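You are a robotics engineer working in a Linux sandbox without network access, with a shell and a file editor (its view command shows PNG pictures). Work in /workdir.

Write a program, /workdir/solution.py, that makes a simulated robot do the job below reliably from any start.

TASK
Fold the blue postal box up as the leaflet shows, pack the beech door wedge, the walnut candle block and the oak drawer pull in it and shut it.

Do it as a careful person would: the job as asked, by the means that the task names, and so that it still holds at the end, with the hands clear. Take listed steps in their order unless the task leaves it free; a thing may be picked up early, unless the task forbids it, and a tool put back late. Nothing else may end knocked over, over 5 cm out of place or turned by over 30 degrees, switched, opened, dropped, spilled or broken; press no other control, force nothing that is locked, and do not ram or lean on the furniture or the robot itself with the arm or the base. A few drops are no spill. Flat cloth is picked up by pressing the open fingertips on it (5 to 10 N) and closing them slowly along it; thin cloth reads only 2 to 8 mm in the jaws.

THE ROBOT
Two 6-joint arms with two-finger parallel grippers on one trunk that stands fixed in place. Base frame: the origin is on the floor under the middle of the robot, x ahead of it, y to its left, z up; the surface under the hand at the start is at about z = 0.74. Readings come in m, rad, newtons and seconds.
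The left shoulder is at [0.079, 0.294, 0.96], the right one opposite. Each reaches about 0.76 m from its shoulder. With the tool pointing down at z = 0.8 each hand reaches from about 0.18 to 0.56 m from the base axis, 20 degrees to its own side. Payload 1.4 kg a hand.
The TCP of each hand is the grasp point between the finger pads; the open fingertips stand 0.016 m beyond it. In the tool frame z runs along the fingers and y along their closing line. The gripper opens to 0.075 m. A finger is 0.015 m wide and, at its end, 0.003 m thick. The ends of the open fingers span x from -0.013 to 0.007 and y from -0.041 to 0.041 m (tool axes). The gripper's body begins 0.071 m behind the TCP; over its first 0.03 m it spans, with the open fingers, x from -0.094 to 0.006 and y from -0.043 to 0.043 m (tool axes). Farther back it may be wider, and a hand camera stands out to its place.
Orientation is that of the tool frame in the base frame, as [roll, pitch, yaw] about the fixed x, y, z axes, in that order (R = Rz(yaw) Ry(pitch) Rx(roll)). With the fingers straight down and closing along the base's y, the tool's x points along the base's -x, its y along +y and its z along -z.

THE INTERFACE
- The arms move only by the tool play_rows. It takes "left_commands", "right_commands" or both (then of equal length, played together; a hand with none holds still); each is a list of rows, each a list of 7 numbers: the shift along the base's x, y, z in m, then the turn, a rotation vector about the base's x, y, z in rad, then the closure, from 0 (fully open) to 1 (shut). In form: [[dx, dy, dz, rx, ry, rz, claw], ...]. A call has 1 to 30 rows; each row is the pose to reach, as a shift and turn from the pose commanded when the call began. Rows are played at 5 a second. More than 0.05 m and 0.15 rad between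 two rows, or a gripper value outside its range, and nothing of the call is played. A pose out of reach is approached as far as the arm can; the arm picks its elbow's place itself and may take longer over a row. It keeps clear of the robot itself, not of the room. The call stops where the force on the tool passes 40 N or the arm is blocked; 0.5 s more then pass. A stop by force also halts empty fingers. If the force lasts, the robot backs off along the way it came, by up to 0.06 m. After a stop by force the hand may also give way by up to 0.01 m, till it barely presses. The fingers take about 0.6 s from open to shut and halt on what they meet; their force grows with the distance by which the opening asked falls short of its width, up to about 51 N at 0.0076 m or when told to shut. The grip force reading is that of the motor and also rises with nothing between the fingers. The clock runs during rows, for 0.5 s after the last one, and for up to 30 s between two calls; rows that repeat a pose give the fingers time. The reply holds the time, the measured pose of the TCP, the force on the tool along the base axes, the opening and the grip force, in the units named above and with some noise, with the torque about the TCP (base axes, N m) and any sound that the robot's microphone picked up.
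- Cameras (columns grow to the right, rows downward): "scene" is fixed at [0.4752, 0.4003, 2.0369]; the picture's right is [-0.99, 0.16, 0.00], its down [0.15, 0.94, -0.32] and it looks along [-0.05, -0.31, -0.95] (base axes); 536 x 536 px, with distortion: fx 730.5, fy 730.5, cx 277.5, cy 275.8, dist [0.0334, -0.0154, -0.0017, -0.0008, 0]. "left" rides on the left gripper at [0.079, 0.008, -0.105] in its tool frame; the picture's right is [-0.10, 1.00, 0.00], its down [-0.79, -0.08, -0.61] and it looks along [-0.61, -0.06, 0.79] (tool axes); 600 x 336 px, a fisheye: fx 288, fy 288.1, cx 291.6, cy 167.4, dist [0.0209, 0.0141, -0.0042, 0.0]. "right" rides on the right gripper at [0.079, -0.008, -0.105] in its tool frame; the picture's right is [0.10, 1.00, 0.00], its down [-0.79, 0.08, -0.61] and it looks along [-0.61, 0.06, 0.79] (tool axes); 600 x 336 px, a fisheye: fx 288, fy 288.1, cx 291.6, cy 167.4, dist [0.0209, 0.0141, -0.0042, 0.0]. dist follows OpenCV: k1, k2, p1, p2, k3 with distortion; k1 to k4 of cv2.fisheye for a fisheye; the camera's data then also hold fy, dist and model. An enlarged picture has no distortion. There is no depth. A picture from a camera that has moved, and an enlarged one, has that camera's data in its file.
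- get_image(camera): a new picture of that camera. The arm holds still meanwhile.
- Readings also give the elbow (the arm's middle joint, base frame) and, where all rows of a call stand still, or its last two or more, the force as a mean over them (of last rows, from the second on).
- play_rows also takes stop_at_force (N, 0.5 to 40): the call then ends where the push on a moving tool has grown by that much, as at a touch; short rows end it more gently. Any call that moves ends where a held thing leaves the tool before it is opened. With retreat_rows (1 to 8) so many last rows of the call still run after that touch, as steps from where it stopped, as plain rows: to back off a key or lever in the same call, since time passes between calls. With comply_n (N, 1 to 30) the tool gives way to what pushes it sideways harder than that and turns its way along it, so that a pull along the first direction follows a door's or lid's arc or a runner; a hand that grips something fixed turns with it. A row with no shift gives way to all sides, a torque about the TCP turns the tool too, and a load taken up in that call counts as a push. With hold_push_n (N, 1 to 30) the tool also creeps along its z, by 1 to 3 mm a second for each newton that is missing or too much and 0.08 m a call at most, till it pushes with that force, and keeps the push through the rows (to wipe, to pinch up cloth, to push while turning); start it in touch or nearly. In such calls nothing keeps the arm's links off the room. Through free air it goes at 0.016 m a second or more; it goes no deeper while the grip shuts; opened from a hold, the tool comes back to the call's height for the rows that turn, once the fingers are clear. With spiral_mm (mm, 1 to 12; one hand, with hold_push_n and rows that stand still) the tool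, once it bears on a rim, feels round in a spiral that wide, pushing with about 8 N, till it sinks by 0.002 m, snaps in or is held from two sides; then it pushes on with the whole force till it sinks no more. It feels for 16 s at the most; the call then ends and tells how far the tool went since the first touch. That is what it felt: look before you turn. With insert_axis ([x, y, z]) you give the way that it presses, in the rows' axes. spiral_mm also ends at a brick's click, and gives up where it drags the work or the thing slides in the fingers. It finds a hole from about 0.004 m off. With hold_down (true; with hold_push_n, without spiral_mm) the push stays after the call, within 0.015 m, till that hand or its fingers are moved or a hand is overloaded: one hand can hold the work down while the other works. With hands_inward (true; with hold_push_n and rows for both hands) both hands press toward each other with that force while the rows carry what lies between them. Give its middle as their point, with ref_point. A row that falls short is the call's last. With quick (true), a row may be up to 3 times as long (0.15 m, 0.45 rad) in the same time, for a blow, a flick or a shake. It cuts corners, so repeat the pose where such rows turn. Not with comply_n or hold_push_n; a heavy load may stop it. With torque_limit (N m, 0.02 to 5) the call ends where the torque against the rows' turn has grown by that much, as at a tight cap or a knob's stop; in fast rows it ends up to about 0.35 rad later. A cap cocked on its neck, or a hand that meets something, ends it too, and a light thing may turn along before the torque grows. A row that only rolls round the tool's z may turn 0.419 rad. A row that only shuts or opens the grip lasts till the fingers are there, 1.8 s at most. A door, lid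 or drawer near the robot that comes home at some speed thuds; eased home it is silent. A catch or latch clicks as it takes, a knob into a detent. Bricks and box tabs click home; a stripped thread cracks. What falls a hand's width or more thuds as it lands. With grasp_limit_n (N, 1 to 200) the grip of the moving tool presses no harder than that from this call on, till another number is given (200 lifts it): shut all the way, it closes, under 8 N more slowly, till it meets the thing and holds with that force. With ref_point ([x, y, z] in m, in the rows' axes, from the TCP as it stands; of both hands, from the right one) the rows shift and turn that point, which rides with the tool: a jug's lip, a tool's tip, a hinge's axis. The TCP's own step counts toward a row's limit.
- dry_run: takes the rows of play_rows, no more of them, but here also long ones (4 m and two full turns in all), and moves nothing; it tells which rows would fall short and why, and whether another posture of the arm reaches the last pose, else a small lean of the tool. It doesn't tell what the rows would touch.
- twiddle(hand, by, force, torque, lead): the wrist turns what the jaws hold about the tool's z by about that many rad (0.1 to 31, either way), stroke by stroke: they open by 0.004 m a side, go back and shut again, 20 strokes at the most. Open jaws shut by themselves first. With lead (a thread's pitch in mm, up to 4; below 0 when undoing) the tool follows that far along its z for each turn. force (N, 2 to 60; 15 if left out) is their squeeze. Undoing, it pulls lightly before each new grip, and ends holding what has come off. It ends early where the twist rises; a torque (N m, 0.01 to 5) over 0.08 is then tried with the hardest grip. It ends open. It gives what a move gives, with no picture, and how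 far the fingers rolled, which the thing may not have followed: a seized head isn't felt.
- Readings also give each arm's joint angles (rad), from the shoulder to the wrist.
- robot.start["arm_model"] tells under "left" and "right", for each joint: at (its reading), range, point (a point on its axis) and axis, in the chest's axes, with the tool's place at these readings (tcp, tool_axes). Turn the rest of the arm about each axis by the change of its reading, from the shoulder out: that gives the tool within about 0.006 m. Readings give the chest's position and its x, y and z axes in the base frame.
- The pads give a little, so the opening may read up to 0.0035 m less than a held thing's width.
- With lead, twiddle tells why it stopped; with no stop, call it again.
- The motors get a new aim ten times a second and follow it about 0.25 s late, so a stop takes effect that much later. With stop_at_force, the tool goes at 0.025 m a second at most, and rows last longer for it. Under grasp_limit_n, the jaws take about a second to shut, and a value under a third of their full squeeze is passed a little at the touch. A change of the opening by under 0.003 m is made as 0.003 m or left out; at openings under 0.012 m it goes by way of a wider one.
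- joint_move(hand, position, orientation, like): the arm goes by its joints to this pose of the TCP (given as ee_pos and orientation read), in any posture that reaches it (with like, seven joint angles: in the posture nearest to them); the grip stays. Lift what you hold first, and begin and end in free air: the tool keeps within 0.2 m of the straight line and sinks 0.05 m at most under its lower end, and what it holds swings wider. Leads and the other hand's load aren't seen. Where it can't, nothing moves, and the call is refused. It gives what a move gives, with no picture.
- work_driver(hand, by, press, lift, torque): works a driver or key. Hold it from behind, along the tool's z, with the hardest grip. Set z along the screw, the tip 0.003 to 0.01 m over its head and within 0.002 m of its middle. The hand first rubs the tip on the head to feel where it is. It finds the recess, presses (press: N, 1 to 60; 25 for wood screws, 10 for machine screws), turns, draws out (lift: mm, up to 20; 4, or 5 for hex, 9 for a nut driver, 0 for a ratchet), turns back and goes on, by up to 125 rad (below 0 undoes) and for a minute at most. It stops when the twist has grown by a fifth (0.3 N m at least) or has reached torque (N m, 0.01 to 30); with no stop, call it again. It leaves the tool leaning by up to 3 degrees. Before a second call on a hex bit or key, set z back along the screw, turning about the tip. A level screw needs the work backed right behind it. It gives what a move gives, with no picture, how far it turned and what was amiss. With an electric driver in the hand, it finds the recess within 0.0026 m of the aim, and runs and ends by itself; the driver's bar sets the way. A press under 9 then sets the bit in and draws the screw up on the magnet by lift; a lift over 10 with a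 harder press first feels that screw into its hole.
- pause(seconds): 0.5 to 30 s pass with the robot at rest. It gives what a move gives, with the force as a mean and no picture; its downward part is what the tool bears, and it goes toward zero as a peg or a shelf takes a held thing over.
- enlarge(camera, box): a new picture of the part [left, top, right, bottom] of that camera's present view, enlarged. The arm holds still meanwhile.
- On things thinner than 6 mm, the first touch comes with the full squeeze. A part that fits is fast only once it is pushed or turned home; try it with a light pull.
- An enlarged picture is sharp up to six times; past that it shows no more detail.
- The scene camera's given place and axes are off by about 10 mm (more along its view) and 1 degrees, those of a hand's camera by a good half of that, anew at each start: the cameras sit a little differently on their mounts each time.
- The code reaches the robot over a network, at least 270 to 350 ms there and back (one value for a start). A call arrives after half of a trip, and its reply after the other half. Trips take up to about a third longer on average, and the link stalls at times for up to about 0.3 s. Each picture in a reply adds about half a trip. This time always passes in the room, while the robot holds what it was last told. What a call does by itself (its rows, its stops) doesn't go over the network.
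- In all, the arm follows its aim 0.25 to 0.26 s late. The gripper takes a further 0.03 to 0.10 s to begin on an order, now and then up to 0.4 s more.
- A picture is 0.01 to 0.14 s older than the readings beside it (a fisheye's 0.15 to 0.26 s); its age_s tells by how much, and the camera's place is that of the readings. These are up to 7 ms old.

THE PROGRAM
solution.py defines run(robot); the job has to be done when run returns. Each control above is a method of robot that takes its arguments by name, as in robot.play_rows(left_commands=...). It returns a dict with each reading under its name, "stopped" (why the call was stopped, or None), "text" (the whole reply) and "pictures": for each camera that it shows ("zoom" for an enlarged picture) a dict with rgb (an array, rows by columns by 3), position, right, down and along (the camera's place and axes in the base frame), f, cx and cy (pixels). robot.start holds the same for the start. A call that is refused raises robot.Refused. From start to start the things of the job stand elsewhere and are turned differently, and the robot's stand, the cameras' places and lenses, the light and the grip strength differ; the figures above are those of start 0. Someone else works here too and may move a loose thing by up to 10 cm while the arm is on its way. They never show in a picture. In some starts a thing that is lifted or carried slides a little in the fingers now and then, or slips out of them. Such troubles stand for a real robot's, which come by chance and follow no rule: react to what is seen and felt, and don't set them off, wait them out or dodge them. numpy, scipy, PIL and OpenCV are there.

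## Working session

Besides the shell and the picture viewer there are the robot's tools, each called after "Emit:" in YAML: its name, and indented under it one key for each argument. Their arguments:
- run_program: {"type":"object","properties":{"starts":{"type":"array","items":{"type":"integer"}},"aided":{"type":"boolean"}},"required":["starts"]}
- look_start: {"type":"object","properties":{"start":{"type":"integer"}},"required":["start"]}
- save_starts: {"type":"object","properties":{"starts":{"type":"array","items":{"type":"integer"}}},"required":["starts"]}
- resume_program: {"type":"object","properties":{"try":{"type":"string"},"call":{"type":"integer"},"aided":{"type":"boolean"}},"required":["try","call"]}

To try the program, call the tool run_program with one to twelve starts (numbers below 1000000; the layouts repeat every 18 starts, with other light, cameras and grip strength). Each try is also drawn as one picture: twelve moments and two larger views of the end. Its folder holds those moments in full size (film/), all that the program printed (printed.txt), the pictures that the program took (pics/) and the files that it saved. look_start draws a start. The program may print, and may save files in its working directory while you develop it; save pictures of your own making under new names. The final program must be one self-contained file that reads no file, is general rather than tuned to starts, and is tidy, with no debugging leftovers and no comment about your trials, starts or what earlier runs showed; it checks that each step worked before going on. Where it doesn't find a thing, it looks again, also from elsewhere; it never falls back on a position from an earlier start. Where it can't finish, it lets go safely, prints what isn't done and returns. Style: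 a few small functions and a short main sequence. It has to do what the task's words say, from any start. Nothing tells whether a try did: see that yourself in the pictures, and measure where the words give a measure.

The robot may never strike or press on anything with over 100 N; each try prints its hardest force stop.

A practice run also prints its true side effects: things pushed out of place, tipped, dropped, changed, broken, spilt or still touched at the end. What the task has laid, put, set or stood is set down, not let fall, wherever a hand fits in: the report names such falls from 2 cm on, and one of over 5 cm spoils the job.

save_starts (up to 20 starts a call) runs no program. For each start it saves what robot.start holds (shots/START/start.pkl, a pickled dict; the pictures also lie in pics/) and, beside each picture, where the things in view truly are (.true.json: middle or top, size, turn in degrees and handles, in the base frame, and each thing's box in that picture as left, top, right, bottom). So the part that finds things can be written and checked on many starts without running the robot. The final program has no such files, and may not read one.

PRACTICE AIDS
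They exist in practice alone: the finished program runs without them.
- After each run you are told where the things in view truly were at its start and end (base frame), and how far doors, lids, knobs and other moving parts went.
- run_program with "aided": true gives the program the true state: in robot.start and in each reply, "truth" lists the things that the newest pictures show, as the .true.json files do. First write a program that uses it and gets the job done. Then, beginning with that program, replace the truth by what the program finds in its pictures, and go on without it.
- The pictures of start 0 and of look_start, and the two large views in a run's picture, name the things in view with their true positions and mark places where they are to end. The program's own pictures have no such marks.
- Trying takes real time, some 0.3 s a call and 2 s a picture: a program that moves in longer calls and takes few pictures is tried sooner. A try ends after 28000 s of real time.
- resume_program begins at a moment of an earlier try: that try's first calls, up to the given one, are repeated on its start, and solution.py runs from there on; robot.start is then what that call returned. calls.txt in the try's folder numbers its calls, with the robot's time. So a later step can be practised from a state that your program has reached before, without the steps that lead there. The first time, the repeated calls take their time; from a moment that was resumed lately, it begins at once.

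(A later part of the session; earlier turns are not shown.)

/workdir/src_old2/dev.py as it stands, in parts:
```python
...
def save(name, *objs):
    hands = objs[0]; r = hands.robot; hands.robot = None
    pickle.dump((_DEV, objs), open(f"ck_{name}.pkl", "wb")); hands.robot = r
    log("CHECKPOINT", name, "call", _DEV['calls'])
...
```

```bash
cd /workdir && python3 -c "
from PIL import Image
import glob
ims=[]
for s in (79,74,58):
    ims.append(Image.open(f'runs/085_start{s}/pics/000_scene.png').convert('RGB'))
W=Image.new('RGB',(536*3,536+336))
for i,m in enumerate(ims): W.paste(m,(536*i,0))
for i,s in enumerate((79,74,58)):
    W.paste(Image.open(f'runs/085_start{s}/pics/000_left.png').convert('RGB').crop((32,0,568,336)),(536*i,536))
W.save('/tmp/c.png')
"; head -20 runs/085_start79/log.txt | cut -c1-200; head -20 runs/085_start74/log.txt | cut -c1-200; ls runs/085_start79/pics | head -40 | tr '\n' ' '
```

```text
[0 0s] STEP 0 finding the things
[1 0s] leaflet [ 0.675 -0.32  -1.562] 1.566
[1 0s] route 0 4.019 0.000
[3 5s] leaflet [ 0.676 -0.319 -1.553] 1.571
[5 5s] PRINT the blank or the leaflet isn't to be seen
[5 5s] route 0 0.000 0.000
[7 11s] leaflet [ 0.675 -0.32  -1.553] 1.572
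[7 11s] route 0 0.000 0.000
[9 13s] leaflet [ 0.676 -0.319 -1.553] 1.569
[11 13s] PRINT the blank or the leaflet isn't to be seen
[11 13s] route 0 0.000 0.000
[13 19s] leaflet [ 0.675 -0.32  -1.562] 1.568
[13 19s] route 0 0.000 0.000
[15 22s] leaflet [ 0.676 -0.319 -1.562] 1.575
[17 22s] PRINT the blank or the leaflet isn't to be seen
[17 22s] route 0 0.000 0.000
[19 27s] leaflet [ 0.676 -0.319 -1.553] 1.559
[19 27s] route 0 0.000 0.000
[21 30s] leaflet [ 0.673 -0.323 -1.562] 1.568
[23 30s] PRINT the blank or the leaflet isn't to be seen
[0 0s] STEP 0 finding the things
[1 0s] leaflet [ 0.726 -0.212 -2.295] 1.525
[1 0s] route 0 2.720 0.000
[3 4s] leaflet [ 0.726 -0.212 -2.295] 1.528
[5 4s] item beech [0.02 0.01 0.01]
[5 4s] item walnut [0.03 0.02 0.01]
[5 4s] item oak [ 0. -0. -0.]
[6 4s] PRINT the scene camera doesn't find the blank
[6 4s] route 0 0.000 0.000
[8 10s] leaflet [ 0.726 -0.212 -2.295] 1.525
[8 10s] route 0 0.000 0.000
[10 13s] leaflet [ 0.726 -0.212 -2.295] 1.524
[12 13s] item beech [0.01 0.02 0.01]
[12 13s] item walnut [0.02 0.03 0.01]
[12 13s] item oak [ 0.  0. -0.]
[13 13s] PRINT the scene camera doesn't find the blank
[13 13s] route 0 0.000 0.000
[15 20s] leaflet [ 0.726 -0.212 -2.295] 1.526
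[15 20s] route 0 0.000 0.000
[17 22s] leaflet [ 0.726 -0.212 -2.295] 1.524
000_left.json 000_left.png 000_right.json 000_right.png 000_scene.json 000_scene.png 001_scene.json 001_scene.png 003_scene.json 003_scene.png 004_left.json 004_left.png 005_right.json 005_right.png 008_scene.json 008_scene.png 010_scene.json 010_scene.png 011_left.json 011_left.png 012_right.json 012_right.png 015_scene.json 015_scene.png 017_scene.json 017_scene.png 018_left.json 018_left.png 019_right.json 019_right.png 022_scene.json 022_scene.png 024_scene.json 024_scene.png 025_left.json 025_left.png 026_right.json 026_right.png 028_scene.json 028_scene.png 
```

View /tmp/c.png

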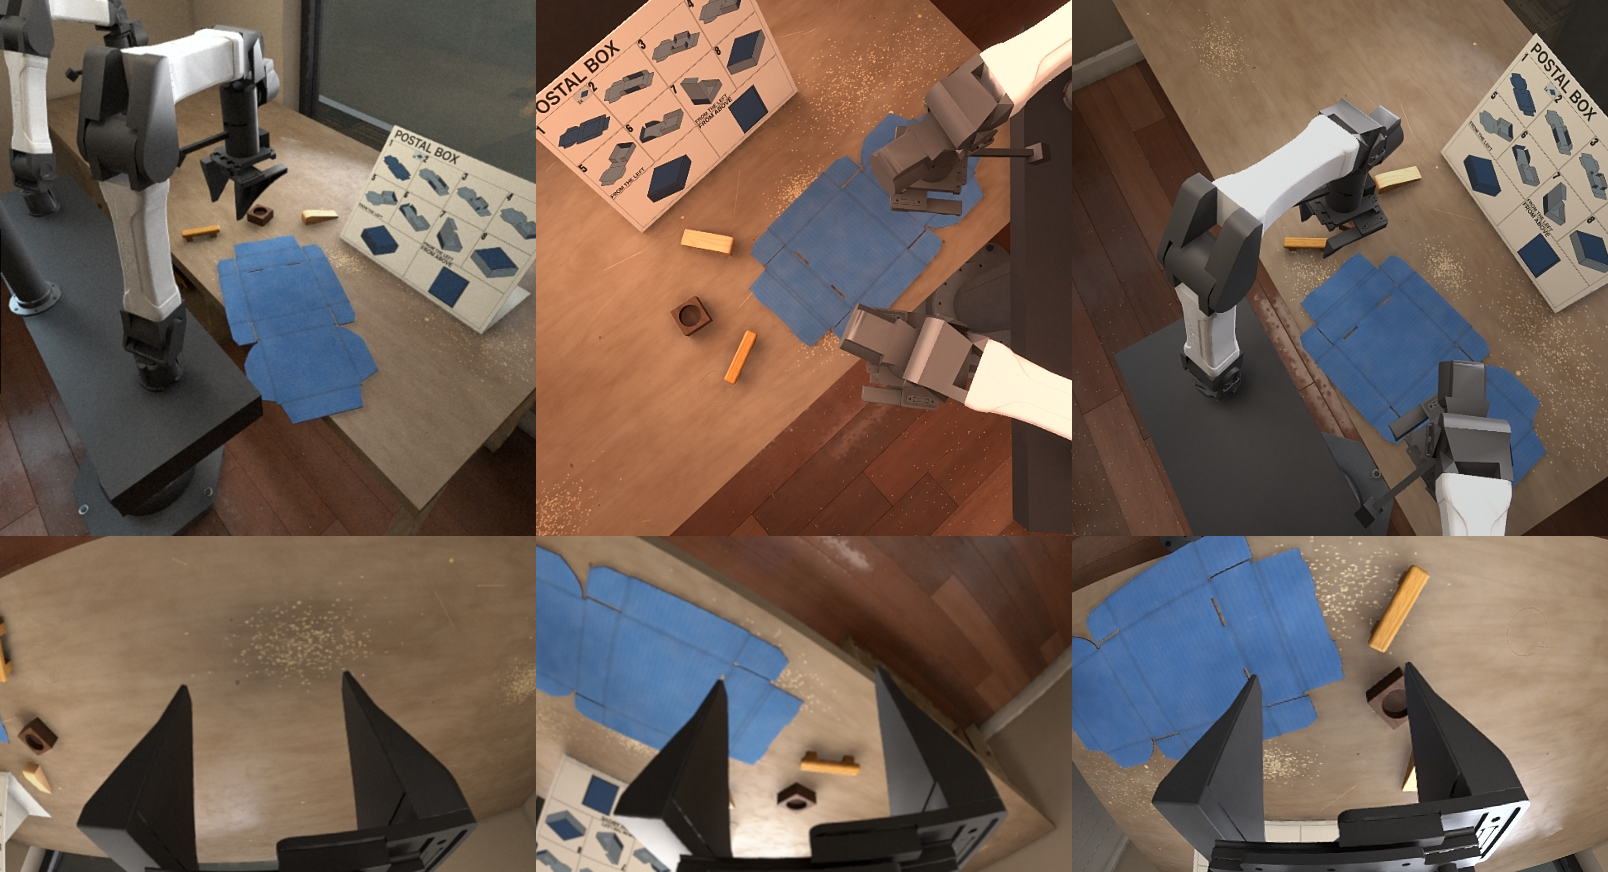

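Emit:
save_starts:
  starts: [74,79,200,201,202,203,204,205,206,207,208,209,210,211,212,213,214,215,216,217]

```text
shots/74: start.pkl, pics/000_scene.true.json, pics/000_right.true.json, pics/000_left.true.json
shots/79: start.pkl, pics/000_scene.true.json, pics/000_right.true.json, pics/000_left.true.json
shots/200: start.pkl, pics/000_scene.true.json, pics/000_right.true.json, pics/000_left.true.json
shots/201: start.pkl, pics/000_scene.true.json, pics/000_right.true.json, pics/000_left.true.json
shots/202: start.pkl, pics/000_scene.true.json, pics/000_right.true.json, pics/000_left.true.json
shots/203: start.pkl, pics/000_scene.true.json, pics/000_right.true.json, pics/000_left.true.json
shots/204: start.pkl, pics/000_scene.true.json, pics/000_right.true.json, pics/000_left.true.json
shots/205: start.pkl, pics/000_scene.true.json, pics/000_right.true.json, pics/000_left.true.json
shots/206: start.pkl, pics/000_scene.true.json, pics/000_right.true.json, pics/000_left.true.json
shots/207: start.pkl, pics/000_scene.true.json, pics/000_right.true.json, pics/000_left.true.json
shots/208: start.pkl, pics/000_scene.true.json, pics/000_right.true.json, pics/000_left.true.json
shots/209: start.pkl, pics/000_scene.true.json, pics/000_right.true.json, pics/000_left.true.json
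shots/210: start.pkl, pics/000_scene.true.json, pics/000_right.true.json, pics/000_left.true.json
shots/211: start.pkl, pics/000_scene.true.json, pics/000_right.true.json, pics/000_left.true.json
shots/212: start.pkl, pics/000_scene.true.json, pics/000_right.true.json, pics/000_left.true.json
shots/213: start.pkl, pics/000_scene.true.json, pics/000_right.true.json, pics/000_left.true.json
shots/214: start.pkl, pics/000_scene.true.json, pics/000_right.true.json, pics/000_left.true.json
shots/215: start.pkl, pics/000_scene.true.json, pics/000_right.true.json, pics/000_left.true.json
shots/216: start.pkl, pics/000_scene.true.json, pics/000_right.true.json, pics/000_left.true.json
shots/217: start.pkl, pics/000_scene.true.json, pics/000_right.true.json, pics/000_left.true.json
```

```bash
cd /workdir && python3 -c "
from PIL import Image
import glob
W=Image.new('RGB',(268*7,268*3+0))
for i,s in enumerate([74,79]+list(range(200,218))):
    W.paste(Image.open(f'shots/{s}/pics/000_scene.png').convert('RGB').resize((268,268)),(268*(i%7),268*(i//7)))
W.paste(Image.open('runs/085_start79/pics/003_scene.png').convert('RGB').resize((268,268)),(268*6,268*2))
W.save('/tmp/c.png')
"; cat src/f_move.py; cat src/i_bench.py; cat runs/085_start79/pics/003_scene.json; cat shots/79/pics/000_scene.true.json | head -c 1500
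```

```text
# ---------------------------------------------------------------- moving

def between(A, B, fractions):
    s = np.asarray(fractions)[:, None]
    return pose(turn(s * turn_of(B[:3, :3] @ A[:3, :3].T)) @ A[:3, :3], A[:3, 3] + s * (B[:3, 3] - A[:3, 3]))


def timed(poses, forces, speed):
    """Poses a row apart along a way through the given ones, and their places among those.

    A repeated pose lasts a row, and a force is built up gently."""
    lengths = [max(np.linalg.norm(B[:3, 3] - A[:3, 3]) / speed, np.linalg.norm(turn_of(B[:3, :3] @ A[:3, :3].T))
                   / min(0.55, 8 * speed), 0.2 * np.allclose(A, B), 1e-6) for A, B in zip(poses, poses[1:])]
    marks = np.r_[0, np.cumsum(np.maximum(lengths, np.diff(np.sqrt(np.linalg.norm(forces, axis=1) + 1)) / 2.5))]
    steps = np.r_[np.ones(int(np.ceil(marks[-1] * 5 - 0.4))), 0.4]
    times = np.cumsum(steps) / steps.sum() * marks[-1]
    places = np.interp(times, marks, np.arange(len(poses)))
    legs = np.minimum(places.astype(int), len(lengths) - 1)
    return np.array([between(poses[k], poses[k + 1], [s - k])[0] for k, s in zip(legs, places)]), places


def resampled(values, places):
    return np.array([np.interp(places, np.arange(len(values)), column) for column in np.transpose(values)]).T


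class Hands:
    """Both arms, moved in true coordinates."""

    def __init__(self, robot):
        self.robot = robot
        self.arms = self.left, self.right = Arm(robot.start, "left"), Arm(robot.start, "right")
        self.time, self.clicks, self.astray = robot.start["t"], 0, set()

    def take(self, reply):
        for arm in self.arms:
            arm.take(reply)
            if reply.get("stopped"):
                arm.rest()
        if reply.get("stopped") or "out of reach" in reply["text"]:
            self.astray = set(self.arms)
        self.time = reply.get("t", self.time)
        self.clicks += str(reply.get("heard", "")).count("click")
        return reply

    def play(self, paths, claws=None, pushes=None, **options):
        """Plays joint paths, a row for each entry, for one arm or both."""
        count = max(len(path) for path in paths.values())
        plans = {}
        for arm, path in paths.items():
            index = np.minimum(np.arange(count), len(path) - 1)
            path = np.asarray(path)[index]
            push = np.broadcast_to((pushes or {}).get(arm, 0.0), (index[-1] + 1, 6))[index]
            aims = np.clip(arm.aims(path) + arm.strain(path, push), *(arm.range + [.004, -.004]).T)
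            arm.goal, arm.push = path[-1], push[-1]
            plans[arm] = np.c_[aims, np.broadcast_to((claws or {}).get(arm, arm.claw), index[-1] + 1)[index].clip(0, 1)]
        return self.send(plans, **options)

    def send(self, plans, **options):
        plans = spaced(plans)
        for first in range(0, len(next(iter(plans.values()))), 30):
            part = {arm: plan[first:first + 30] for arm, plan in plans.items()}
            rows = {arm.side + "_commands": arm.rows(plan[:, :6], plan[:, 6]) for arm, plan in part.items()}
            reply = self.robot.play_rows(**rows, **options)
            for arm, plan in part.items():
                arm.aim, arm.claw = plan[-1, :6], plan[-1, 6]
            if self.take(reply)["stopped"]:
                break
        return reply

    def line(self, arm, poses, speed=0.12, width=None, push=np.zeros(3), rest=1, hold=0, **options):
        """Takes the fingertips along straight lines through poses, with an opening and a push at each.

        With hold, the other hand presses down that hard, and against the push."""
        claw = arm.claw if width is None else 1 - np.asarray(width) / JAW
        extras = np.c_[np.broadcast_to(claw, len(poses)), np.broadcast_to(wrench(push), (len(poses), 6))]
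        extras = np.vstack([np.r_[arm.claw, arm.push], extras])
        steps, places = timed([arm.tip(arm.goal), *poses], extras[:, 1:4], speed)
        (path, margin), extras = arm.solve(steps), resampled(extras, places)
        if margin[-1] < -0.02:
            raise Failed("a hand can't reach")
        index = np.minimum(np.arange(len(path) + rest), len(path) - 1)
        paths, pushes = {arm: path[index]}, {arm: extras[index, 1:]}
        if hold:
            other = self.other(arm)
            paths[other], pushes[other] = other.goal + 0 * paths[arm], wrench(pushes[arm][:, :3] * [-0.6, -0.6, 0] - hold * Z)
        return self.play(paths, {arm: extras[index, 0]}, pushes, **options)

    def together(self, ends):
        """Takes both hands at once along short lines, each to a pose with an opening and a push."""
        shares = np.array([0.2, 0.4, 0.6, 0.8, 1, 1])
        return self.play({arm: arm.solve(between(arm.tip(arm.goal), T, shares))[0] for arm, (T, _, _) in ends.items()},
                         {arm: 1 - width / JAW for arm, (_, width, _) in ends.items()},
                         {arm: arm.push + np.outer(shares, push - arm.push) for arm, (_, _, push) in ends.items()})

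    def grip(self, arm, width, **options):
        """Opens or shuts the fingers of a hand that stands still."""
        return self.send({arm: np.tile(np.r_[arm.aim, 1 - np.clip(width / JAW, 0, 1)], (2, 1))}, **options)

    def withdraw(self, arm, by):
        """Takes a hand back from what it touches."""
        T = arm.tip()
        self.line(arm, [T, raised(T, 0.005), backed(raised(T, 0.005), by)], 0.1)

    def swing(self, ways, widths=None):
        """Takes arms through free air by their joints, together, through the given joint angles."""
        ways = {arm: np.vstack([arm.goal, way]) for arm, way in ways.items()}
        fine = np.linspace(0, len(next(iter(ways.values()))) - 1, 121)
        seconds = 1e-6
        for arm, way in ways.items():
            T = arm.read(resampled(way, fine))
            seconds = np.maximum(seconds, np.maximum(
                np.linalg.norm(np.diff(T[:, :3, 3], axis=0), axis=1) / 0.2,
                np.linalg.norm(turn_of(T[1:, :3, :3] @ np.swapaxes(T[:-1, :3, :3], 1, 2)), axis=1) / 0.65))
        steps = np.r_[0.6, np.ones(int(seconds.sum() * 5)), 0.5, 0.2, 0]
        places = np.interp(np.cumsum(steps) / steps.sum() * seconds.sum(), np.r_[0, np.cumsum(seconds)], fine)
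        reply = self.play({arm: resampled(way, places) for arm, way in ways.items()},
                          {arm: 1 - width / JAW for arm, width in (widths or {}).items()})
        if reply["stopped"] and "left the tool" not in reply["stopped"]:
            raise Failed("an arm was stopped on its way")
        for arm in ways:
            self.restate(arm)

    def restate(self, arm):
        """After a stop, tells a hand in free air its aim outright, as the rows only count on from the last one."""
        if arm in self.astray:
            T = arm.read(arm.aim) @ pose(p=-TIP * Z)
            self.take(self.robot.joint_move(hand=arm.side, position=T[:3, 3].tolist(), like=np.insert(arm.aim, 2, 0).tolist(),
                                            orientation=Rotation.from_matrix(T[:3, :3]).as_euler("xyz").tolist()))
            self.astray.discard(arm)

    def other(self, arm):
        return self.left if arm is self.right else self.right

    def settle(self, arm, T, within=0.001, tries=3):
        """Corrects the hand's place in free air till it is within so much of the pose."""
        for _ in range(tries):
            if np.linalg.norm(arm.tip()[:3, 3] - T[:3, 3]) < within:
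                break
            self.send({arm: np.tile(np.r_[arm.nudged(arm.solve(T)[0]), arm.claw], (2, 1))})

    def wait(self, seconds):
        self.take(self.robot.pause(seconds=seconds))

    def picture(self, camera):
        return self.take(self.robot.get_image(camera=camera))["pictures"][camera]

    def enlarged(self, box):
        return self.take(self.robot.enlarge(camera="scene", box=[int(edge) for edge in box]))["pictures"]["zoom"]


def spaced(plans):
    """Puts rows in between wherever a step would be too long for the robot."""
    plans = {arm: np.vstack([np.r_[arm.aim, arm.claw], plan]) for arm, plan in plans.items()}
    need = 0
    for arm, plan in plans.items():
        T = arm.read(plan[:, :6]) @ pose(p=-TIP * Z)
        need = np.maximum.reduce([need + 0 * plan[1:, 0], np.linalg.norm(np.diff(T[:, :3, 3], axis=0), axis=1) / 0.047,
                                  np.linalg.norm(turn_of(T[1:, :3, :3] @ np.swapaxes(T[:-1, :3, :3], 1, 2)), axis=1) / 0.144])
    at = np.concatenate([k + np.arange(1, n + 1) / n for k, n in enumerate(need.astype(int) + 1)])
    return {arm: resampled(plan, at) for arm, plan in plans.items()}


# ---------------------------------------------------------------- the bench

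HOME = np.array([0.4, 0.0])      # where the middle of the blank is best worked on


def grown(block, by):
    return block[0], block[1] - by, block[2] + by


def item_block(name, T):
    return T, SIZES[name] * np.array([-0.5, -0.5, 0]), SIZES[name] * np.array([0.5, 0.5, 1])


class Bench:
    """The hands, and what is known of the things before them."""

    def __init__(self, robot):
        self.hands = Hands(robot)
        self.scene = np.eye(4)           # takes the scene camera's given pose to its true one
        self.box, self.guesses = Box(flat_pose(*TABLE_MIDDLE)), []      # guesses: angles that the next look may find
        self.locked = {}                 # angles of the creases that the folded walls hold fast
        self.bends = Counter()           # how often each panel was bent all the way
        self.items, self.packed = {}, {}                                # poses on the table, and in the box
        self.leaflet, self.table, self.mirrors = [], None, [1, -1]
        self.margin = 0.03               # round all things, for as long as the arms' errors aren't known
        self.rng, self.retries = np.random.default_rng(0), 0            # retries: of the step in hand

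    def things(self, but=None):
        blocks = self.leaflet + [item_block(name, T) for name, T in self.items.items() if name != but]
        return [CHEST, COLUMN] + [grown(block, self.margin) for block in blocks]

    def contents(self):
        return [item_block(name, self.box.T @ T) for name, T in self.packed.items()]

    def scene_view(self, points=None, doubt=(0.003, 0.001)):
        """The scene camera's view, enlarged round some points if they are given."""
        picture = self.hands.robot.start["pictures"]["scene"]
        size = np.array(picture["rgb"].shape[1::-1])
        if points is None:
            picture = self.hands.picture("scene")
        else:
            pixels = project(picture, self.scene @ camera_pose(picture), points)
            half = np.clip(np.ptp(pixels, axis=0).max() / 2 + 12, 45, size.min() / 2)
            middle = np.clip((pixels.min(0) + pixels.max(0)) / 2, half, size - half)
            picture = self.hands.enlarged(np.r_[middle - half, middle + half])
        return View(picture, self.scene @ camera_pose(picture), doubt)

    def hand_view(self, arm):
        self.hands.restate(arm)
        return View(self.hands.picture(arm.side), arm.camera(), (0.0007, 0.003))

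    def expect(self, name, likely, low, high):
        """Tells the next look at what angle a crease is likely to rest, and between which ones for sure."""
        self.box.angles[name] = likely
        self.guesses = [{name: angle} for angle in np.arange(max(low, 0), high, 0.002 / min(depth(name) * len(family(name)), 0.12))]

    def look(self, arm=None):
        """Finds the box's place and angles anew, above all as a hand in free air sees them; gives how far it has moved."""
        views = [self.hand_view(arm)] if arm else []
        views.append(self.scene_view(apply(self.box.T, self.box.corners())))
        box, share = track(views, self.box, self.guesses, self.locked)
        if share < 0.45:
            views.append(self.scene_view())
            shapes = [self.box] + [self.box.folded(guess) for guess in self.guesses[len(self.guesses) // 3::len(self.guesses) // 3 + 1]]
            roughs = [find_box(views, shape, place_of(self.box.T), [0.15, 0.15, rad(48)]) for shape in shapes]
            box, share = max([(box, share)] + [track(views, rough, self.guesses, self.locked) for rough in roughs if rough],
                             key=lambda found: found[1])
        if share < 0.2:
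            raise Failed("the box isn't to be seen")
        moved = np.abs(apply(inv(self.box.T) @ box.T, self.box.corners()) - self.box.corners()).max()
        self.box, self.guesses = box, []
        return moved

    def travel(self, poses, widths=None):
        """Takes hands through free air to poses, or to joint angles."""
        goals = {arm: arm.solve(T)[0] if np.ndim(T) == 2 else T for arm, T in poses.items()}
        self.hands.swing(route(self.hands.arms, goals, widths or {}, self.things(), self.box.blocks(), self.rng), widths)

    def stand_by(self):
        self.travel({arm: standby(arm) for arm in self.hands.arms})

    def let_go(self):
        """Takes both hands back from whatever they touch, and out of the way."""
        for arm in self.hands.arms:
            if arm.tip()[2, 3] < TABLE + 0.12:
                self.hands.grip(arm, arm.width + 0.012, grasp_limit_n=200)
                with suppress(Failed):
                    self.hands.withdraw(arm, HOVER)
        self.stand_by()

    def plan_at(self, T, task):
        """The best plan for a task with the box standing at T."""
        return choose(self.hands.arms, Box(T, self.box.angles), self.things(), self.table, task)

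    def free_ways(self, starts, ends, slack=0.001):
        """Whether the box can slide in a straight line from each of some places (x, y, yaw) to the other."""
        edges = apply(flat_pose(*np.linspace(starts, ends, 9).T), self.box.edges())
        clear = np.array([gaps((edges, 0.01), [grown(block, -0.01 * (X + Y))]).min(-1) for block in self.things()])
        return (clear >= np.minimum(clear[..., :1], [0] + [0.015] * 7 + [0.025]) - slack).all((0, -1))

    def places(self):
        """Where the box can slide to, what speaks against each place, and the stops on the way to each."""
        here = place_of(self.box.T)
        spots = np.r_[HOME, here[2]] + grid([0.14, 0.27, rad(72)], [0.02, 0.03, rad(12)])
        spots = spots[inside(self.table, apply(flat_pose(*spots.T), self.box.corners(["floor"]))).min(-1) > 0]
        spots = spots[gaps((apply(flat_pose(*spots.T), self.box.corners()), 0), self.things()).min(-1) > 0.015]
        direct = self.free_ways(here, spots)
        stops, ways = spots.copy(), np.where(direct, np.linalg.norm((spots - here) * [1, 1, 0.2], axis=1), np.inf)
        for k in self.rng.permutation(np.flatnonzero(direct))[:12]:
            onward = 0.15 + ways[k] + np.linalg.norm((spots - spots[k]) * [1, 1, 0.2], axis=1)
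            better = np.flatnonzero(onward < ways)
            better = better[self.free_ways(spots[k], spots[better])]
            stops[better], ways[better] = spots[k], onward[better]
        T, stops, ways = (values[ways < np.inf] for values in (flat_pose(*spots.T), flat_pose(*stops.T), ways))
        astray = np.linalg.norm(apply(T, [0.04 * Y])[:, 0, :2] - HOME, axis=1) + 0.2 * np.abs(T[:, 0, 1])
        routes = [[place] if np.allclose(stop, place) else [stop, place] for stop, place in zip(stops, T)]
        return T, 0.025 * (ways + astray - astray.min(initial=1)), routes

    def better_place(self, task, room, enough):
        """The stops on the way to a place that is worth the sliding for a task with so much room now, if there is one."""
        places, costs, routes = self.places()
        best = min(room + 0.003, enough) - 0.02 * (room < 0), []
        hope = np.minimum(hopes(self.hands.arms, places, self.table, task.works), 0.014) - costs
        for k in np.argsort(-hope)[:50]:
            if hope[k] < best[0] + 0.002:
                break
            there = self.plan_at(places[k], task).room
            if there > room + 0.002 and min(there, 0.014) - costs[k] > best[0]:
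                best = min(there, 0.014) - costs[k], routes[k]
        return best[1]

    def plan(self, task):
        """The best plan for a task, if need be after the box is slid to a better place.

        Retries by turns leave more to chance, and insist more on the handiest way of working."""
        whim, care = (0.012, 1) if self.retries % 2 else (0.001, 7 if self.retries % 4 else 1)
        task = task._replace(works=[work._replace(cost=care * work.cost + self.rng.uniform(0, whim)) for work in task.works])
        plan = self.plan_at(self.box.T, task)
        for enough in np.minimum(task.enough, [1, 0, -0.002, -0.004]):
            log("plan", task.moving[:1], plan.room, describe(plan))
            if plan.room >= enough or not (stops := self.better_place(task, plan.room, enough)):
                break
            slide_along(self, stops)
            plan = self.plan_at(self.box.T, task)
        if plan.room < -0.006:
            raise Failed("the hands have no room")
        return plan

    def approach(self, plan, gap=0):
        """Brings the working hand to its start, and the other one over its hold or out of the way."""
        arm, other, first = plan.arm, self.hands.other(plan.arm), plan.work.strokes[0]
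        aside = standby(other) if plan.hold is None else backed(self.box.T @ plan.hold, HOVER)
        self.travel({arm: self.box.T @ first.poses[0], other: aside}, {arm: first.widths[0], other: gap})
        if self.look(arm) > 0.03:
            raise Failed("the box has been moved")

    def press(self, arm, T):
        self.hands.line(arm, [raised(backed(T, 0.004), 0.005), T, T, T], 0.06, push=np.outer([0, -1, -5, -10], Z))

    def begin(self, plan):
        self.approach(plan)
        if plan.hold is not None:
            self.press(self.hands.other(plan.arm), self.box.T @ plan.hold)

    def do(self, arm, s, **options):
        """Makes a stroke; one that ends in free air is taken to its end even after a stop."""
        poses = self.box.T @ s.poses
        reply = self.hands.line(arm, poses, s.speed, s.widths, wrench(s.pushes, self.box.T[:3, :3]), **options)
        if reply["stopped"] and not s.pushes[-1].any():
            self.hands.line(arm, [arm.tip(), poses[-1]], s.speed, s.widths[-1], **options)

    def do_both(self, strokes):
        """Takes both hands at once to the ends of their strokes."""
        self.hands.together({arm: (self.box.T @ s.poses[-1], s.widths[-1], wrench(s.pushes[-1], self.box.T[:3, :3]))
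                             for arm, s in strokes.items()})

    def place(self, arm, name, side=0):
        """Where a hand's fingertips are in the frame of a crease: their middle, or the inner (-1) or outer (1) one."""
        T = inv(self.box.T @ self.box.crease(name)) @ arm.tip()
        return T[:3, 3] + side * T[:3, 1] * np.sign(T[0, 1]) * arm.width / 2 - corner_drop(T[:3, :3]) * Z

    def end(self, plan):
        """Has the holding hand let go, and looks at what has come of the work."""
        if plan.hold is not None:
            self.hands.withdraw(self.hands.other(plan.arm), HOVER)
        self.look(plan.arm)


def box_grips(bench):
    """Ways to take the box along, by a wall or by pressing on its floor: the fingertips' pose, opening and push."""
    box, grips = bench.box, []
    turns = [upright(yaw) @ about(1, pitch) for yaw in (np.pi / 2, -np.pi / 2) for pitch in rad([0, 25, -25])]
    for wall in ("side+", "side-"):
        if box.angles[wall] > rad(70):
            grips += [(box.crease(wall) @ pose(R, arc(0.033, box.angles[wall], along)[0]), 0.028, 0, wall)
                      for R in turns for along in (0, 0.04, -0.04)]
    if not grips:
        grips = [(pose(about(2, yaw) @ R, [u, v, CARD + corner_drop(R)]), 0.06, 13, "floor")
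                 for R in turns for yaw in rad([0, 45, 90, 135]) for u, v in ((0, 0), (0.04, 0), (-0.04, 0), (0, 0.04))]
    return [(T, width, press) for T, width, press, held in grips
            if gaps(hand_balls(width, box.T @ T), box.blocks(set(PANELS) - {held}) + bench.contents()).min() > 0.001]


def slide(bench, goal):
    """Slides the box to another place, unless a look shows that something has got in the way."""
    def way():
        return inv(bench.box.T) @ between(bench.box.T, goal, np.linspace(0, 1, 7))
    review(bench)
    here, works = place_of(bench.box.T), []
    if not bench.free_ways(here, here + wrap(place_of(goal) - here), 0.005):
        return
    for grip, width, press in box_grips(bench):
        poses = np.array([raised(grip, 0.05), *(way() @ grip), raised(way()[-1] @ grip, 0.05)])
        works.append(Work([Stroke(poses, np.full(9, width), wrench(np.outer([0] + [-press] * 7 + [0], Z)), 0.08)],
                          None, None, 0.002 * abs(grip[2, 0]), (grip, width, press)))
    plan = bench.plan(Task(works, NAMES, enough=-1))
    hands, arm, (grip, width, press) = bench.hands, plan.arm, plan.work.how
    bench.begin(plan)
    poses = bench.box.T @ way() @ grip
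    hands.line(arm, [raised(poses[0], 0.005), poses[0], poses[0]], 0.07, push=np.outer([0, 0.2, 1], -press * Z))
    if not press:
        hands.grip(arm, 0, grasp_limit_n=15)
    bench.box.T = goal
    hands.line(arm, poses, 0.07, push=press * (0.25 * unit(poses[-1, :3, 3] - poses[0, :3, 3] + 0.01 * Z) - Z))
    hands.grip(arm, width, grasp_limit_n=200)
    hands.withdraw(arm, 0.05)
    bench.look(arm)


def slide_along(bench, stops):
    for stop in stops:
        slide(bench, stop)
{"position": [-0.0176, -0.7167, 1.4331], "right": [0.782, -0.6233, 0.0], "down": [-0.4233, -0.5311, -0.734], "along": [0.4575, 0.574, -0.6792], "f": 425.1, "cx": 277.5, "cy": 275.8, "fy": 425.1, "dist": [0.0334, -0.0154, -0.0017, -0.0008, 0], "model": "radial", "age_s": 0.063}{"time_s": 0.0, "things": [{"name": "blue postal box", "centre": [0.405, -0.182, 0.741], "size": [0.173, 0.163, 0.003], "yaw": 156.0, "tilt": 0, "foot_top_z": [0.74, 0.743], "box": [238, 260, 329, 321]}, {"name": "beech door wedge", "centre": [0.664, -0.032, 0.754], "size": [0.1, 0.032, 0.028], "yaw": -19.0, "tilt": 0, "foot_top_z": [0.74, 0.768], "box": [301, 210, 339, 225]}, {"name": "blue postal box inside", "top": [0.404, -0.184, 0.743], "size": [0.146, 0.126], "yaw": 156.0}, {"name": "walnut candle block", "centre": [0.533, 0.073, 0.754], "size": [0.054, 0.054, 0.028], "yaw": -71.0, "tilt": 0, "foot_top_z": [0.74, 0.768], "box": [246, 204, 273, 227]}, {"name": "oak drawer pull", "centre": [0.362, 0.104, 0.754], "size": [0.1, 0.022, 0.028], "yaw": -23.0, "tilt": 0, "foot_top_z": [0.74, 0.768], "box": [181, 225, 220, 242]}, {"name": "blue postal box right side", "centre": [0.303, -0.136, 0.741], "moves": "turns", "axis": [0.41, 0.91, 0.0], "pivot": [0.326, -0.147, 0.741], "now": -0.0, "shut_open": [90.0, 0.0], "box":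 [218, 273, 252, 326]}, {"name": "blue postal box right back ear", "centre": [0.259, -0.234, 0.741], "handles": [[0.254, -0.255, 0.741]], "moves": "turns", "axis": [-0.91, 0.41, 0.0], "pivot": [0.27, -0.207, 0.741], "now": 0.0, "shut_open": [90.0, 0.0], "box": [230, 321, 256, 346]}, {"name": "blue postal box back wall", "centre": [0.361, -0.28, 0.741], "moves": "turns", "axis": [-0.91, 0.41, 0.0], "pivot": [0.371, -0.257, 0.741], "now": -0.0, "shut_open": [90.0
```

View /tmp/c.png

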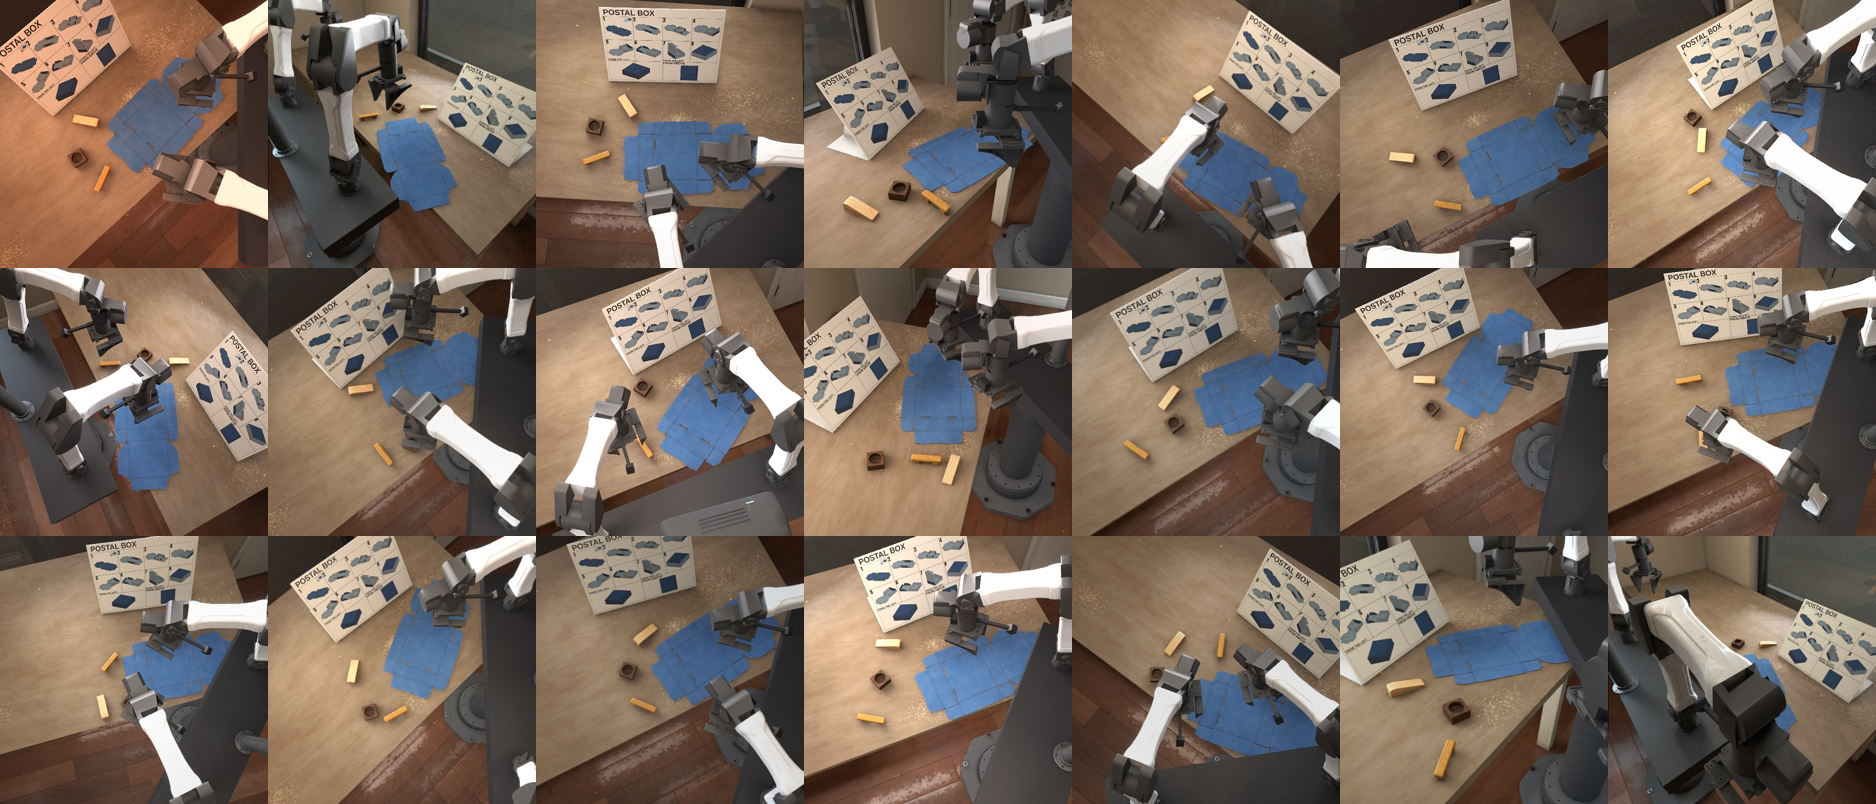

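```bash
cd /workdir && cat src/g_shape.py; cat src/h_plan.py; cat src/n_main.py
```

```text
# ---------------------------------------------------------------- clearances

def beads(a, b, r0, r1, n):
    return np.linspace([*a, r0], [*b, r1], n) / 1e3


# Balls (x, y, z, radius) in the fingertips' frame that fill one finger and the rest of a hand.
FINGER = np.vstack([beads((3.5, 1, -2), (2, 4, -28), 2, 4.5, 3), beads((-3.5, 1, -2), (-22, 4, -28), 2, 4.5, 3),
                    beads((0, 7, -42), (-29, 7, -42), 7.5, 7, 2), beads((-4, 10, -57), (-46, 10, -57), 11, 10, 3),
                    beads((-5, 12, -74), (-85, 12, -76), 12, 11, 4)])
HAND = np.vstack([beads((-7, y, -95), (-79, y, -95), 17, 17, 4) for y in (-28, 0, 28)]
                 + [beads((-44, 0, -124), (-44, 0, -194), 31, 31, 3), beads((-82, 0, -117), (-82, 0, -117), 18, 18, 1),
                    beads((5, 0, -133), (55, 0, -133), 12, 12, 3), beads((85, 0, -130), (85, 0, -130), 21, 21, 1)])
EXTREMES = [3, 11, 14, 19]       # the balls of a hand that stand out farthest
TIPS = 12                        # so many of an arm's balls, the first ones, are meant to touch things
CHEST = (np.eye(4), np.array([-0.16, -0.46, 0.79]), np.array([0.169, 0.46, 0.848]))
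COLUMN = (np.eye(4), np.array([-0.09, -0.08, 0]), np.array([0.09, 0.08, 0.8]))


def hand_balls(width, T, load=Arm.load):
    """Middles and radii of the balls that fill a hand with its fingertips at T."""
    sides = np.tile([1, -1], len(FINGER))[:, None]
    hand = np.vstack([np.repeat(FINGER, 2, 0) * np.c_[sides ** 2, sides, sides ** 2, sides ** 2], HAND, load])
    spread = np.multiply.outer(width, np.vstack([sides * Y / 2, np.zeros((len(hand) - len(sides), 3))]))
    return apply(T, hand[:, :3] + spread), hand[:, 3]


def arm_balls(arm, q, width):
    """Middles and radii of the balls that fill an arm, but for its shoulder."""
    q = q + arm.error[0]
    shoulder, elbow, fore, wrist = np.moveaxis(arm.skeleton(q)[0][..., None, :], -3, 0)
    across = heading(arm.sign * q[..., :1] + np.pi / 2)
    up, out = np.cross(unit(fore - elbow), across), np.cross(unit(wrist - fore), across)
    s = np.linspace(0, 1, 6)[:, None]
    links = np.concatenate([shoulder + (elbow - shoulder) * s[3:], elbow + (fore - elbow) * s + 0.058 * (1 - s) * up,
                            (fore + wrist) / 2, wrist + 0.052 * out], -2)
    hand, radii = hand_balls(width, arm.read(q), arm.load)
    middles = np.concatenate([hand, links], -2)
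    radii = np.r_[radii, np.array([35, 40, 45, 42, 38, 35, 33, 33, 36, 34, 37]) / 1e3]
    return np.float32(apply(arm.footing(arm.error), middles)), np.float32(radii)


def gaps(balls, blocks):
    """How far each ball stays from the nearest of some blocks (pose, low corner, high corner)."""
    middles, radii = balls
    nearest = np.ones(middles.shape[:-1])
    for T, low, high in blocks:
        beyond = np.abs((middles - apply(T, (low + high) / 2)) @ T[:3, :3]) - (high - low) / 2
        nearest = np.minimum(nearest, np.sqrt((np.maximum(beyond, 0) ** 2).sum(-1)))
    return nearest - radii


def ball_gap(a, b):
    """How far two sets of balls stay apart."""
    square = (a[0] ** 2).sum(-1)[..., :, None] + (b[0] ** 2).sum(-1)[..., None, :] - 2 * a[0] @ np.swapaxes(b[0], -1, -2)
    return ((np.sqrt(np.abs(square)) - b[1]).min(-1) - a[1]).min(-1)


def over_table(balls):
    return balls[0][..., 2] - balls[1] - TABLE


# ---------------------------------------------------------------- planning

Stroke = namedtuple("Stroke", "poses widths pushes speed")      # of the fingertips, in the box's frame
# The other hand may press at one of a work's holds, if it also reaches the later poses that go with that one.
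Work = namedtuple("Work", "strokes holds press cost how later", defaults=(None,))
Task = namedtuple("Task", "works moving states enough", defaults=((), 0.006))   # states: angles that moving panels pass
Plan = namedtuple("Plan", "room arm work hold")                 # hold: the other hand's pose in the box's frame
AMPLE = 0.02                                                    # more room than this is no better
HOLD, HOVER = 15.0, 0.06                                        # the holding hand's push, and its height before
HOLD_TURNS = np.array([(yaw, toward, lean) for yaw in rad(np.arange(0, 360, 24)) for lean in rad([12, 30, 45])
                       for toward in rad(np.arange(0, 360, 30 if lean > 0.3 else 90))])


def stroke(frame, R, points, widths, pushes=(0, 0, 0), speed=0.08, side=np.zeros(3)):
    """The pad of the finger on that side (with none, the middle) goes through points of a frame."""
    points = np.atleast_2d(points)
    widths = np.broadcast_to(widths, len(points))
    aside = R[..., 1] * np.sign(R[..., 1] @ side)[..., None] * widths[:, None] / 2
    return Stroke(frame @ pose(R, points - aside), widths, wrench(pushes, frame[:3, :3]) + np.zeros((len(points), 6)), speed)


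def chain(*strokes):
    return Stroke(*(np.concatenate([s[k] for s in strokes]) for k in range(3)), strokes[0].speed)


def arc(radius, angles, along=0.0):
    """Points round a crease, in its frame."""
    angles = np.atleast_1d(angles)
    return np.c_[radius * np.cos(angles), along + 0 * angles, radius * np.sin(angles)]


def corner_drop(R):
    """How far the fingertips' lowest corner lies under their middle."""
    return 0.006 * np.abs(R[..., 2, 0])


def elbow_room(arm, T, width, push, things, panels):
    """The balls of an arm at some poses and at its aims for them, and the room that it has, in m or tens of rad."""
    q, margin = arm.solve(T)
    aim = q + arm.strain(q, push)
    balls, aimed = arm_balls(arm, q, width), arm_balls(arm, aim, width)
    margin = np.minimum.reduce([margin, arm.margin(aim), 2.25 - q[..., 2]])
    card = np.minimum(gaps(balls, panels), over_table(balls))[..., TIPS:].min(-1)
    give = np.linalg.norm(aimed[0][..., 0, :] - balls[0][..., 0, :], axis=-1)
    room = np.minimum.reduce([(margin - 0.03) / 10, card + 0.004, gaps(balls, things).min(-1) - 0.008,
                              gaps(aimed, [CHEST]).min(-1) - 0.008, (0.135 - give) / 2])
    return q, np.stack([balls[0], aimed[0]]), balls[1], room


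def presses(points):
    """All the poses in which shut fingers may press on some points."""
    R = leaning(*HOLD_TURNS.T)
    return pose(R, np.array(points)[:, None] + corner_drop(R)[:, None] * Z).reshape(-1, 4, 4)


def best_hold(arm, box, work, things, table, panels, swept):
    """The best of a work's holds, clear of the balls that the other arm sweeps."""
    down, press = box.T @ work.holds, work.press
    cost = 0.006 * (1 + down[:, 2, 2]) + np.linspace(0, 0.002, len(down))
    able = (arm.solve(down)[1] > 0.1) & (inside(table, down[:, :3, 3]) > 0.005)
    if work.later is not None:
        able &= (arm.solve(box.T @ work.later)[1] > 0.04).all(-1)
    best = -1, None
    if not able.any():
        return best
    down, cost = down[able], cost[able]
    _, middles, radii, room = elbow_room(arm, np.stack([down, backed(down, HOVER)]), 0, [[box.T[:3, :3] @ press], [0 * Z]], things, panels)
    room = np.minimum(room.min(0), AMPLE) - cost
    for batch in np.array_split(np.argsort(-room), len(room) // 40 + 1):
        if room[batch[0]] <= best[0] + 0.001:
            break
        apart = np.minimum(ball_gap((middles[:, 0, batch], radii), swept).min(0),
                           ball_gap((middles[0, 1, batch], radii), [part[:len(radii)] for part in swept]))
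        score = np.minimum(room[batch], apart - 0.02 - cost[batch])
        if score.max() > best[0]:
            best = score.max(), inv(box.T) @ down[batch[score.argmax()]]
    return best


def joined(works):
    """The poses, openings and pushes of each work, as arrays."""
    return [np.array([np.concatenate([s[k] for s in work.strokes]) for work in works]) for k in range(3)]


def backing(table, T, pushes):
    """The room that the table's edge leaves to fingertips that press down hard."""
    return np.where(pushes[..., 2] < -10, (inside(table, T[..., :3, 3]) - 0.015) / 2, 1)


def hopes(arms, places, table, works):
    """For each place of the box, the most room that the joints, the table and the robot's chest leave to any of the works."""
    poses, widths, pushes = joined(works)
    best = np.full(len(places), -1.0)
    for arm in arms:
        T = places[:, None, None] @ poses
        q, margin = arm.solve(T)
        room = np.minimum((np.minimum(margin, 2.25 - q[..., 2]) - 0.03) / 10, backing(table, T, pushes))
        room = np.minimum(room, gaps((apply(T, HAND[EXTREMES, :3]), HAND[EXTREMES, 3]), [CHEST]).min(-1) - 0.008)
        best = np.maximum(best, (np.minimum(room.min(-1), AMPLE) - [work.cost for work in works]).max(-1))
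    return best


def choose(arms, box, things, table, task):
    """The arm and the way of working that leave the most room, with a hold for the other hand if one is asked for."""
    works, standing = task.works, box.blocks(set(PANELS) - set(task.moving))
    if not works:
        return Plan(-1, None, None, None)
    passing = standing + [block for angles in task.states for block in box.folded(angles).blocks(task.moving)]
    poses, widths, pushes = joined(works)
    options = []
    for arm in arms:
        q, middles, radii, room = elbow_room(arm, box.T @ poses, widths, wrench(pushes, box.T[:3, :3]), things, standing)
        room = np.minimum(room, backing(table, box.T @ poses, pushes)).min(1)
        room = np.minimum(room, AMPLE) - [work.cost for work in works] - (np.abs(np.diff(q, axis=1)).max((1, 2)) > 2)
        options += [(room[k], arm, work, middles[:, k], radii) for k, work in enumerate(works)]
    best = Plan(-1, None, None, None)
    for room, arm, work, middles, radii in sorted(options, key=lambda option: -option[0])[:12]:
        if room <= max(best.room + 0.002, -0.015):
            break
        hold = None
        if work.holds is not None:
            other = arms[1 - arms.index(arm)]
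            held, hold = best_hold(other, box, work, things, table, passing, outstanding(middles, radii))
            room = min(room, held - work.cost)
        if room > best.room:
            best = Plan(room, arm, work, hold)
    return best


def outstanding(middles, radii, count=7):
    """The balls of a few of an arm's postures, the first one first, that stand for all of them."""
    middles = middles.reshape(-1, len(radii), 3)
    picked = [0]
    for _ in range(count - 1):
        picked.append(np.abs(middles[:, None] - middles[picked]).max((2, 3)).min(1).argmax())
    return middles[picked].reshape(-1, 3), np.tile(radii, count)


def standby(arm):
    """Joint angles with the hand out of the way, on its own side."""
    return arm.solve(pose(upright(np.pi + arm.aside), arm.foot * [1, 1, 0] + 0.26 * heading(arm.aside) + 0.98 * Z))[0]


def route(arms, goals, widths, things, panels, rng):
    """Joint angles for both arms to pass through on the way to their goals, clear of all things and of each other."""
    ends = np.array([[arm.goal for arm in arms], [goals.get(arm, arm.goal) for arm in arms]])
    free = np.array([arm in goals for arm in arms])[:, None]
    away = np.array([standby(arm) for arm in arms])
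    best = np.inf, None
    for spread in (0, 0.1, 0.2, 0.3, 0.4, 0.4, 0.6, 0.6):
        count = 60 if spread else 1
        share = np.sort(rng.uniform(-0.3, 1.3, (count, 2, 2, 1)), 1).clip(0, 1) if spread else np.reshape([.3, .6], (1, 2, 1, 1))
        vias = ends[0] + share * (ends[1] - ends[0])
        vias += free * spread * (rng.uniform(0, 2, (count, 1, 2, 1)) ** 2 / 2 * (away - vias)
                                 + rng.normal(size=(count, 1, 2, 6)) * 0.6 - np.array([0, 1, 1, -2, 0, 0]) / 3)
        ways = np.concatenate([np.broadcast_to(ends[:1], (count, 1, 2, 6)), vias, np.broadcast_to(ends[1:], (count, 1, 2, 6))], 1)
        q = np.concatenate([np.linspace(ways[:, k], ways[:, k + 1], 9, axis=1) for k in range(3)], 1)
        balls = [arm_balls(arm, q[:, :, k], max(arm.width, widths.get(arm, 0))) for k, arm in enumerate(arms)]
        tips = [arm_balls(arm, q[:, :, k], min(arm.width, widths.get(arm, JAW))) for k, arm in enumerate(arms)]
        rooms = [ball_gap(*balls) - 0.02]
        for k, arm in enumerate(arms):
            rooms += [gaps(balls[k], things).min(-1) - 0.01, np.minimum(gaps(balls[k], panels), over_table(balls[k])).min(-1),
                      gaps((tips[k][0][..., :TIPS, :], tips[k][1][:TIPS]), things + panels).min(-1), arm.margin(q[:, :, k]) / 5]
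        rooms = np.array(rooms)
        lack = (np.minimum(np.minimum(rooms[..., :1], rooms[..., -1:]) - 0.003, 0.015) - rooms).max((0, 2)).clip(0)
        cost = 1000 * lack + (np.abs(np.diff(ways, axis=1)) * [2, 2, 1, 1, 1, 1]).max((2, 3)).sum(1)
        if cost.min() < best[0]:
            best = cost.min(), ways[cost.argmin()], lack[cost.argmin()]
        if best[2] < 0.001:
            break
    log("route", spread, best[0], best[2])
    if best[2] > 0.012:
        raise Failed("no free way for the arms")
    return {arm: best[1][1:, k] for k, arm in enumerate(arms) if arm in goals}


# ---------------------------------------------------------------- the job

STEPS = [("finding the things", calibrate),
         ("folding the side walls up", lambda bench: fold_each(bench, ["side+", "side-"], nip_task, nip_up)),
         ("folding the ears in", lambda bench: fold_each(bench, [name for name in NAMES if "ear" in name], ear_task, fold_ear)),
         ("folding the front wall up", raise_front),
         ("rolling the inner wall in", roll_front),
         ("folding the wings and the flap up", lambda bench: fold_each(bench, ["wing+", "wing-", "flap"], nip_task, nip_up)),
         ("folding the back wall up", raise_back),
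         ("packing the drawer pull", partial(pack, "oak")),
         ("packing the door wedge", partial(pack, "beech")),
         ("packing the candle block", partial(pack, "walnut")),
         ("shutting the lid", shut_lid)]


def attempt(bench, step, tries=14, patience=900):
    """Does a step; where it goes wrong, lets go, looks again and starts it over. Tells whether it got done."""
    until = bench.hands.time + patience
    for bench.retries in range(tries):
        if bench.hands.time > until:
            break
        try:
            if bench.retries:
                bench.let_go()
            if bench.retries and step is not calibrate:
                bench.look()
            step(bench)
            return True
        except (Failed, bench.hands.robot.Refused) as trouble:
            print(trouble)
    return False


def run(robot):
    bench = Bench(robot)
    left = list(dropwhile(lambda step: attempt(bench, step[1]), STEPS))
    with suppress(Failed, robot.Refused):
        bench.let_go()
    print("Not done: " + ", ".join(what for what, _ in left) if left else "The box is folded, packed and shut.")
```

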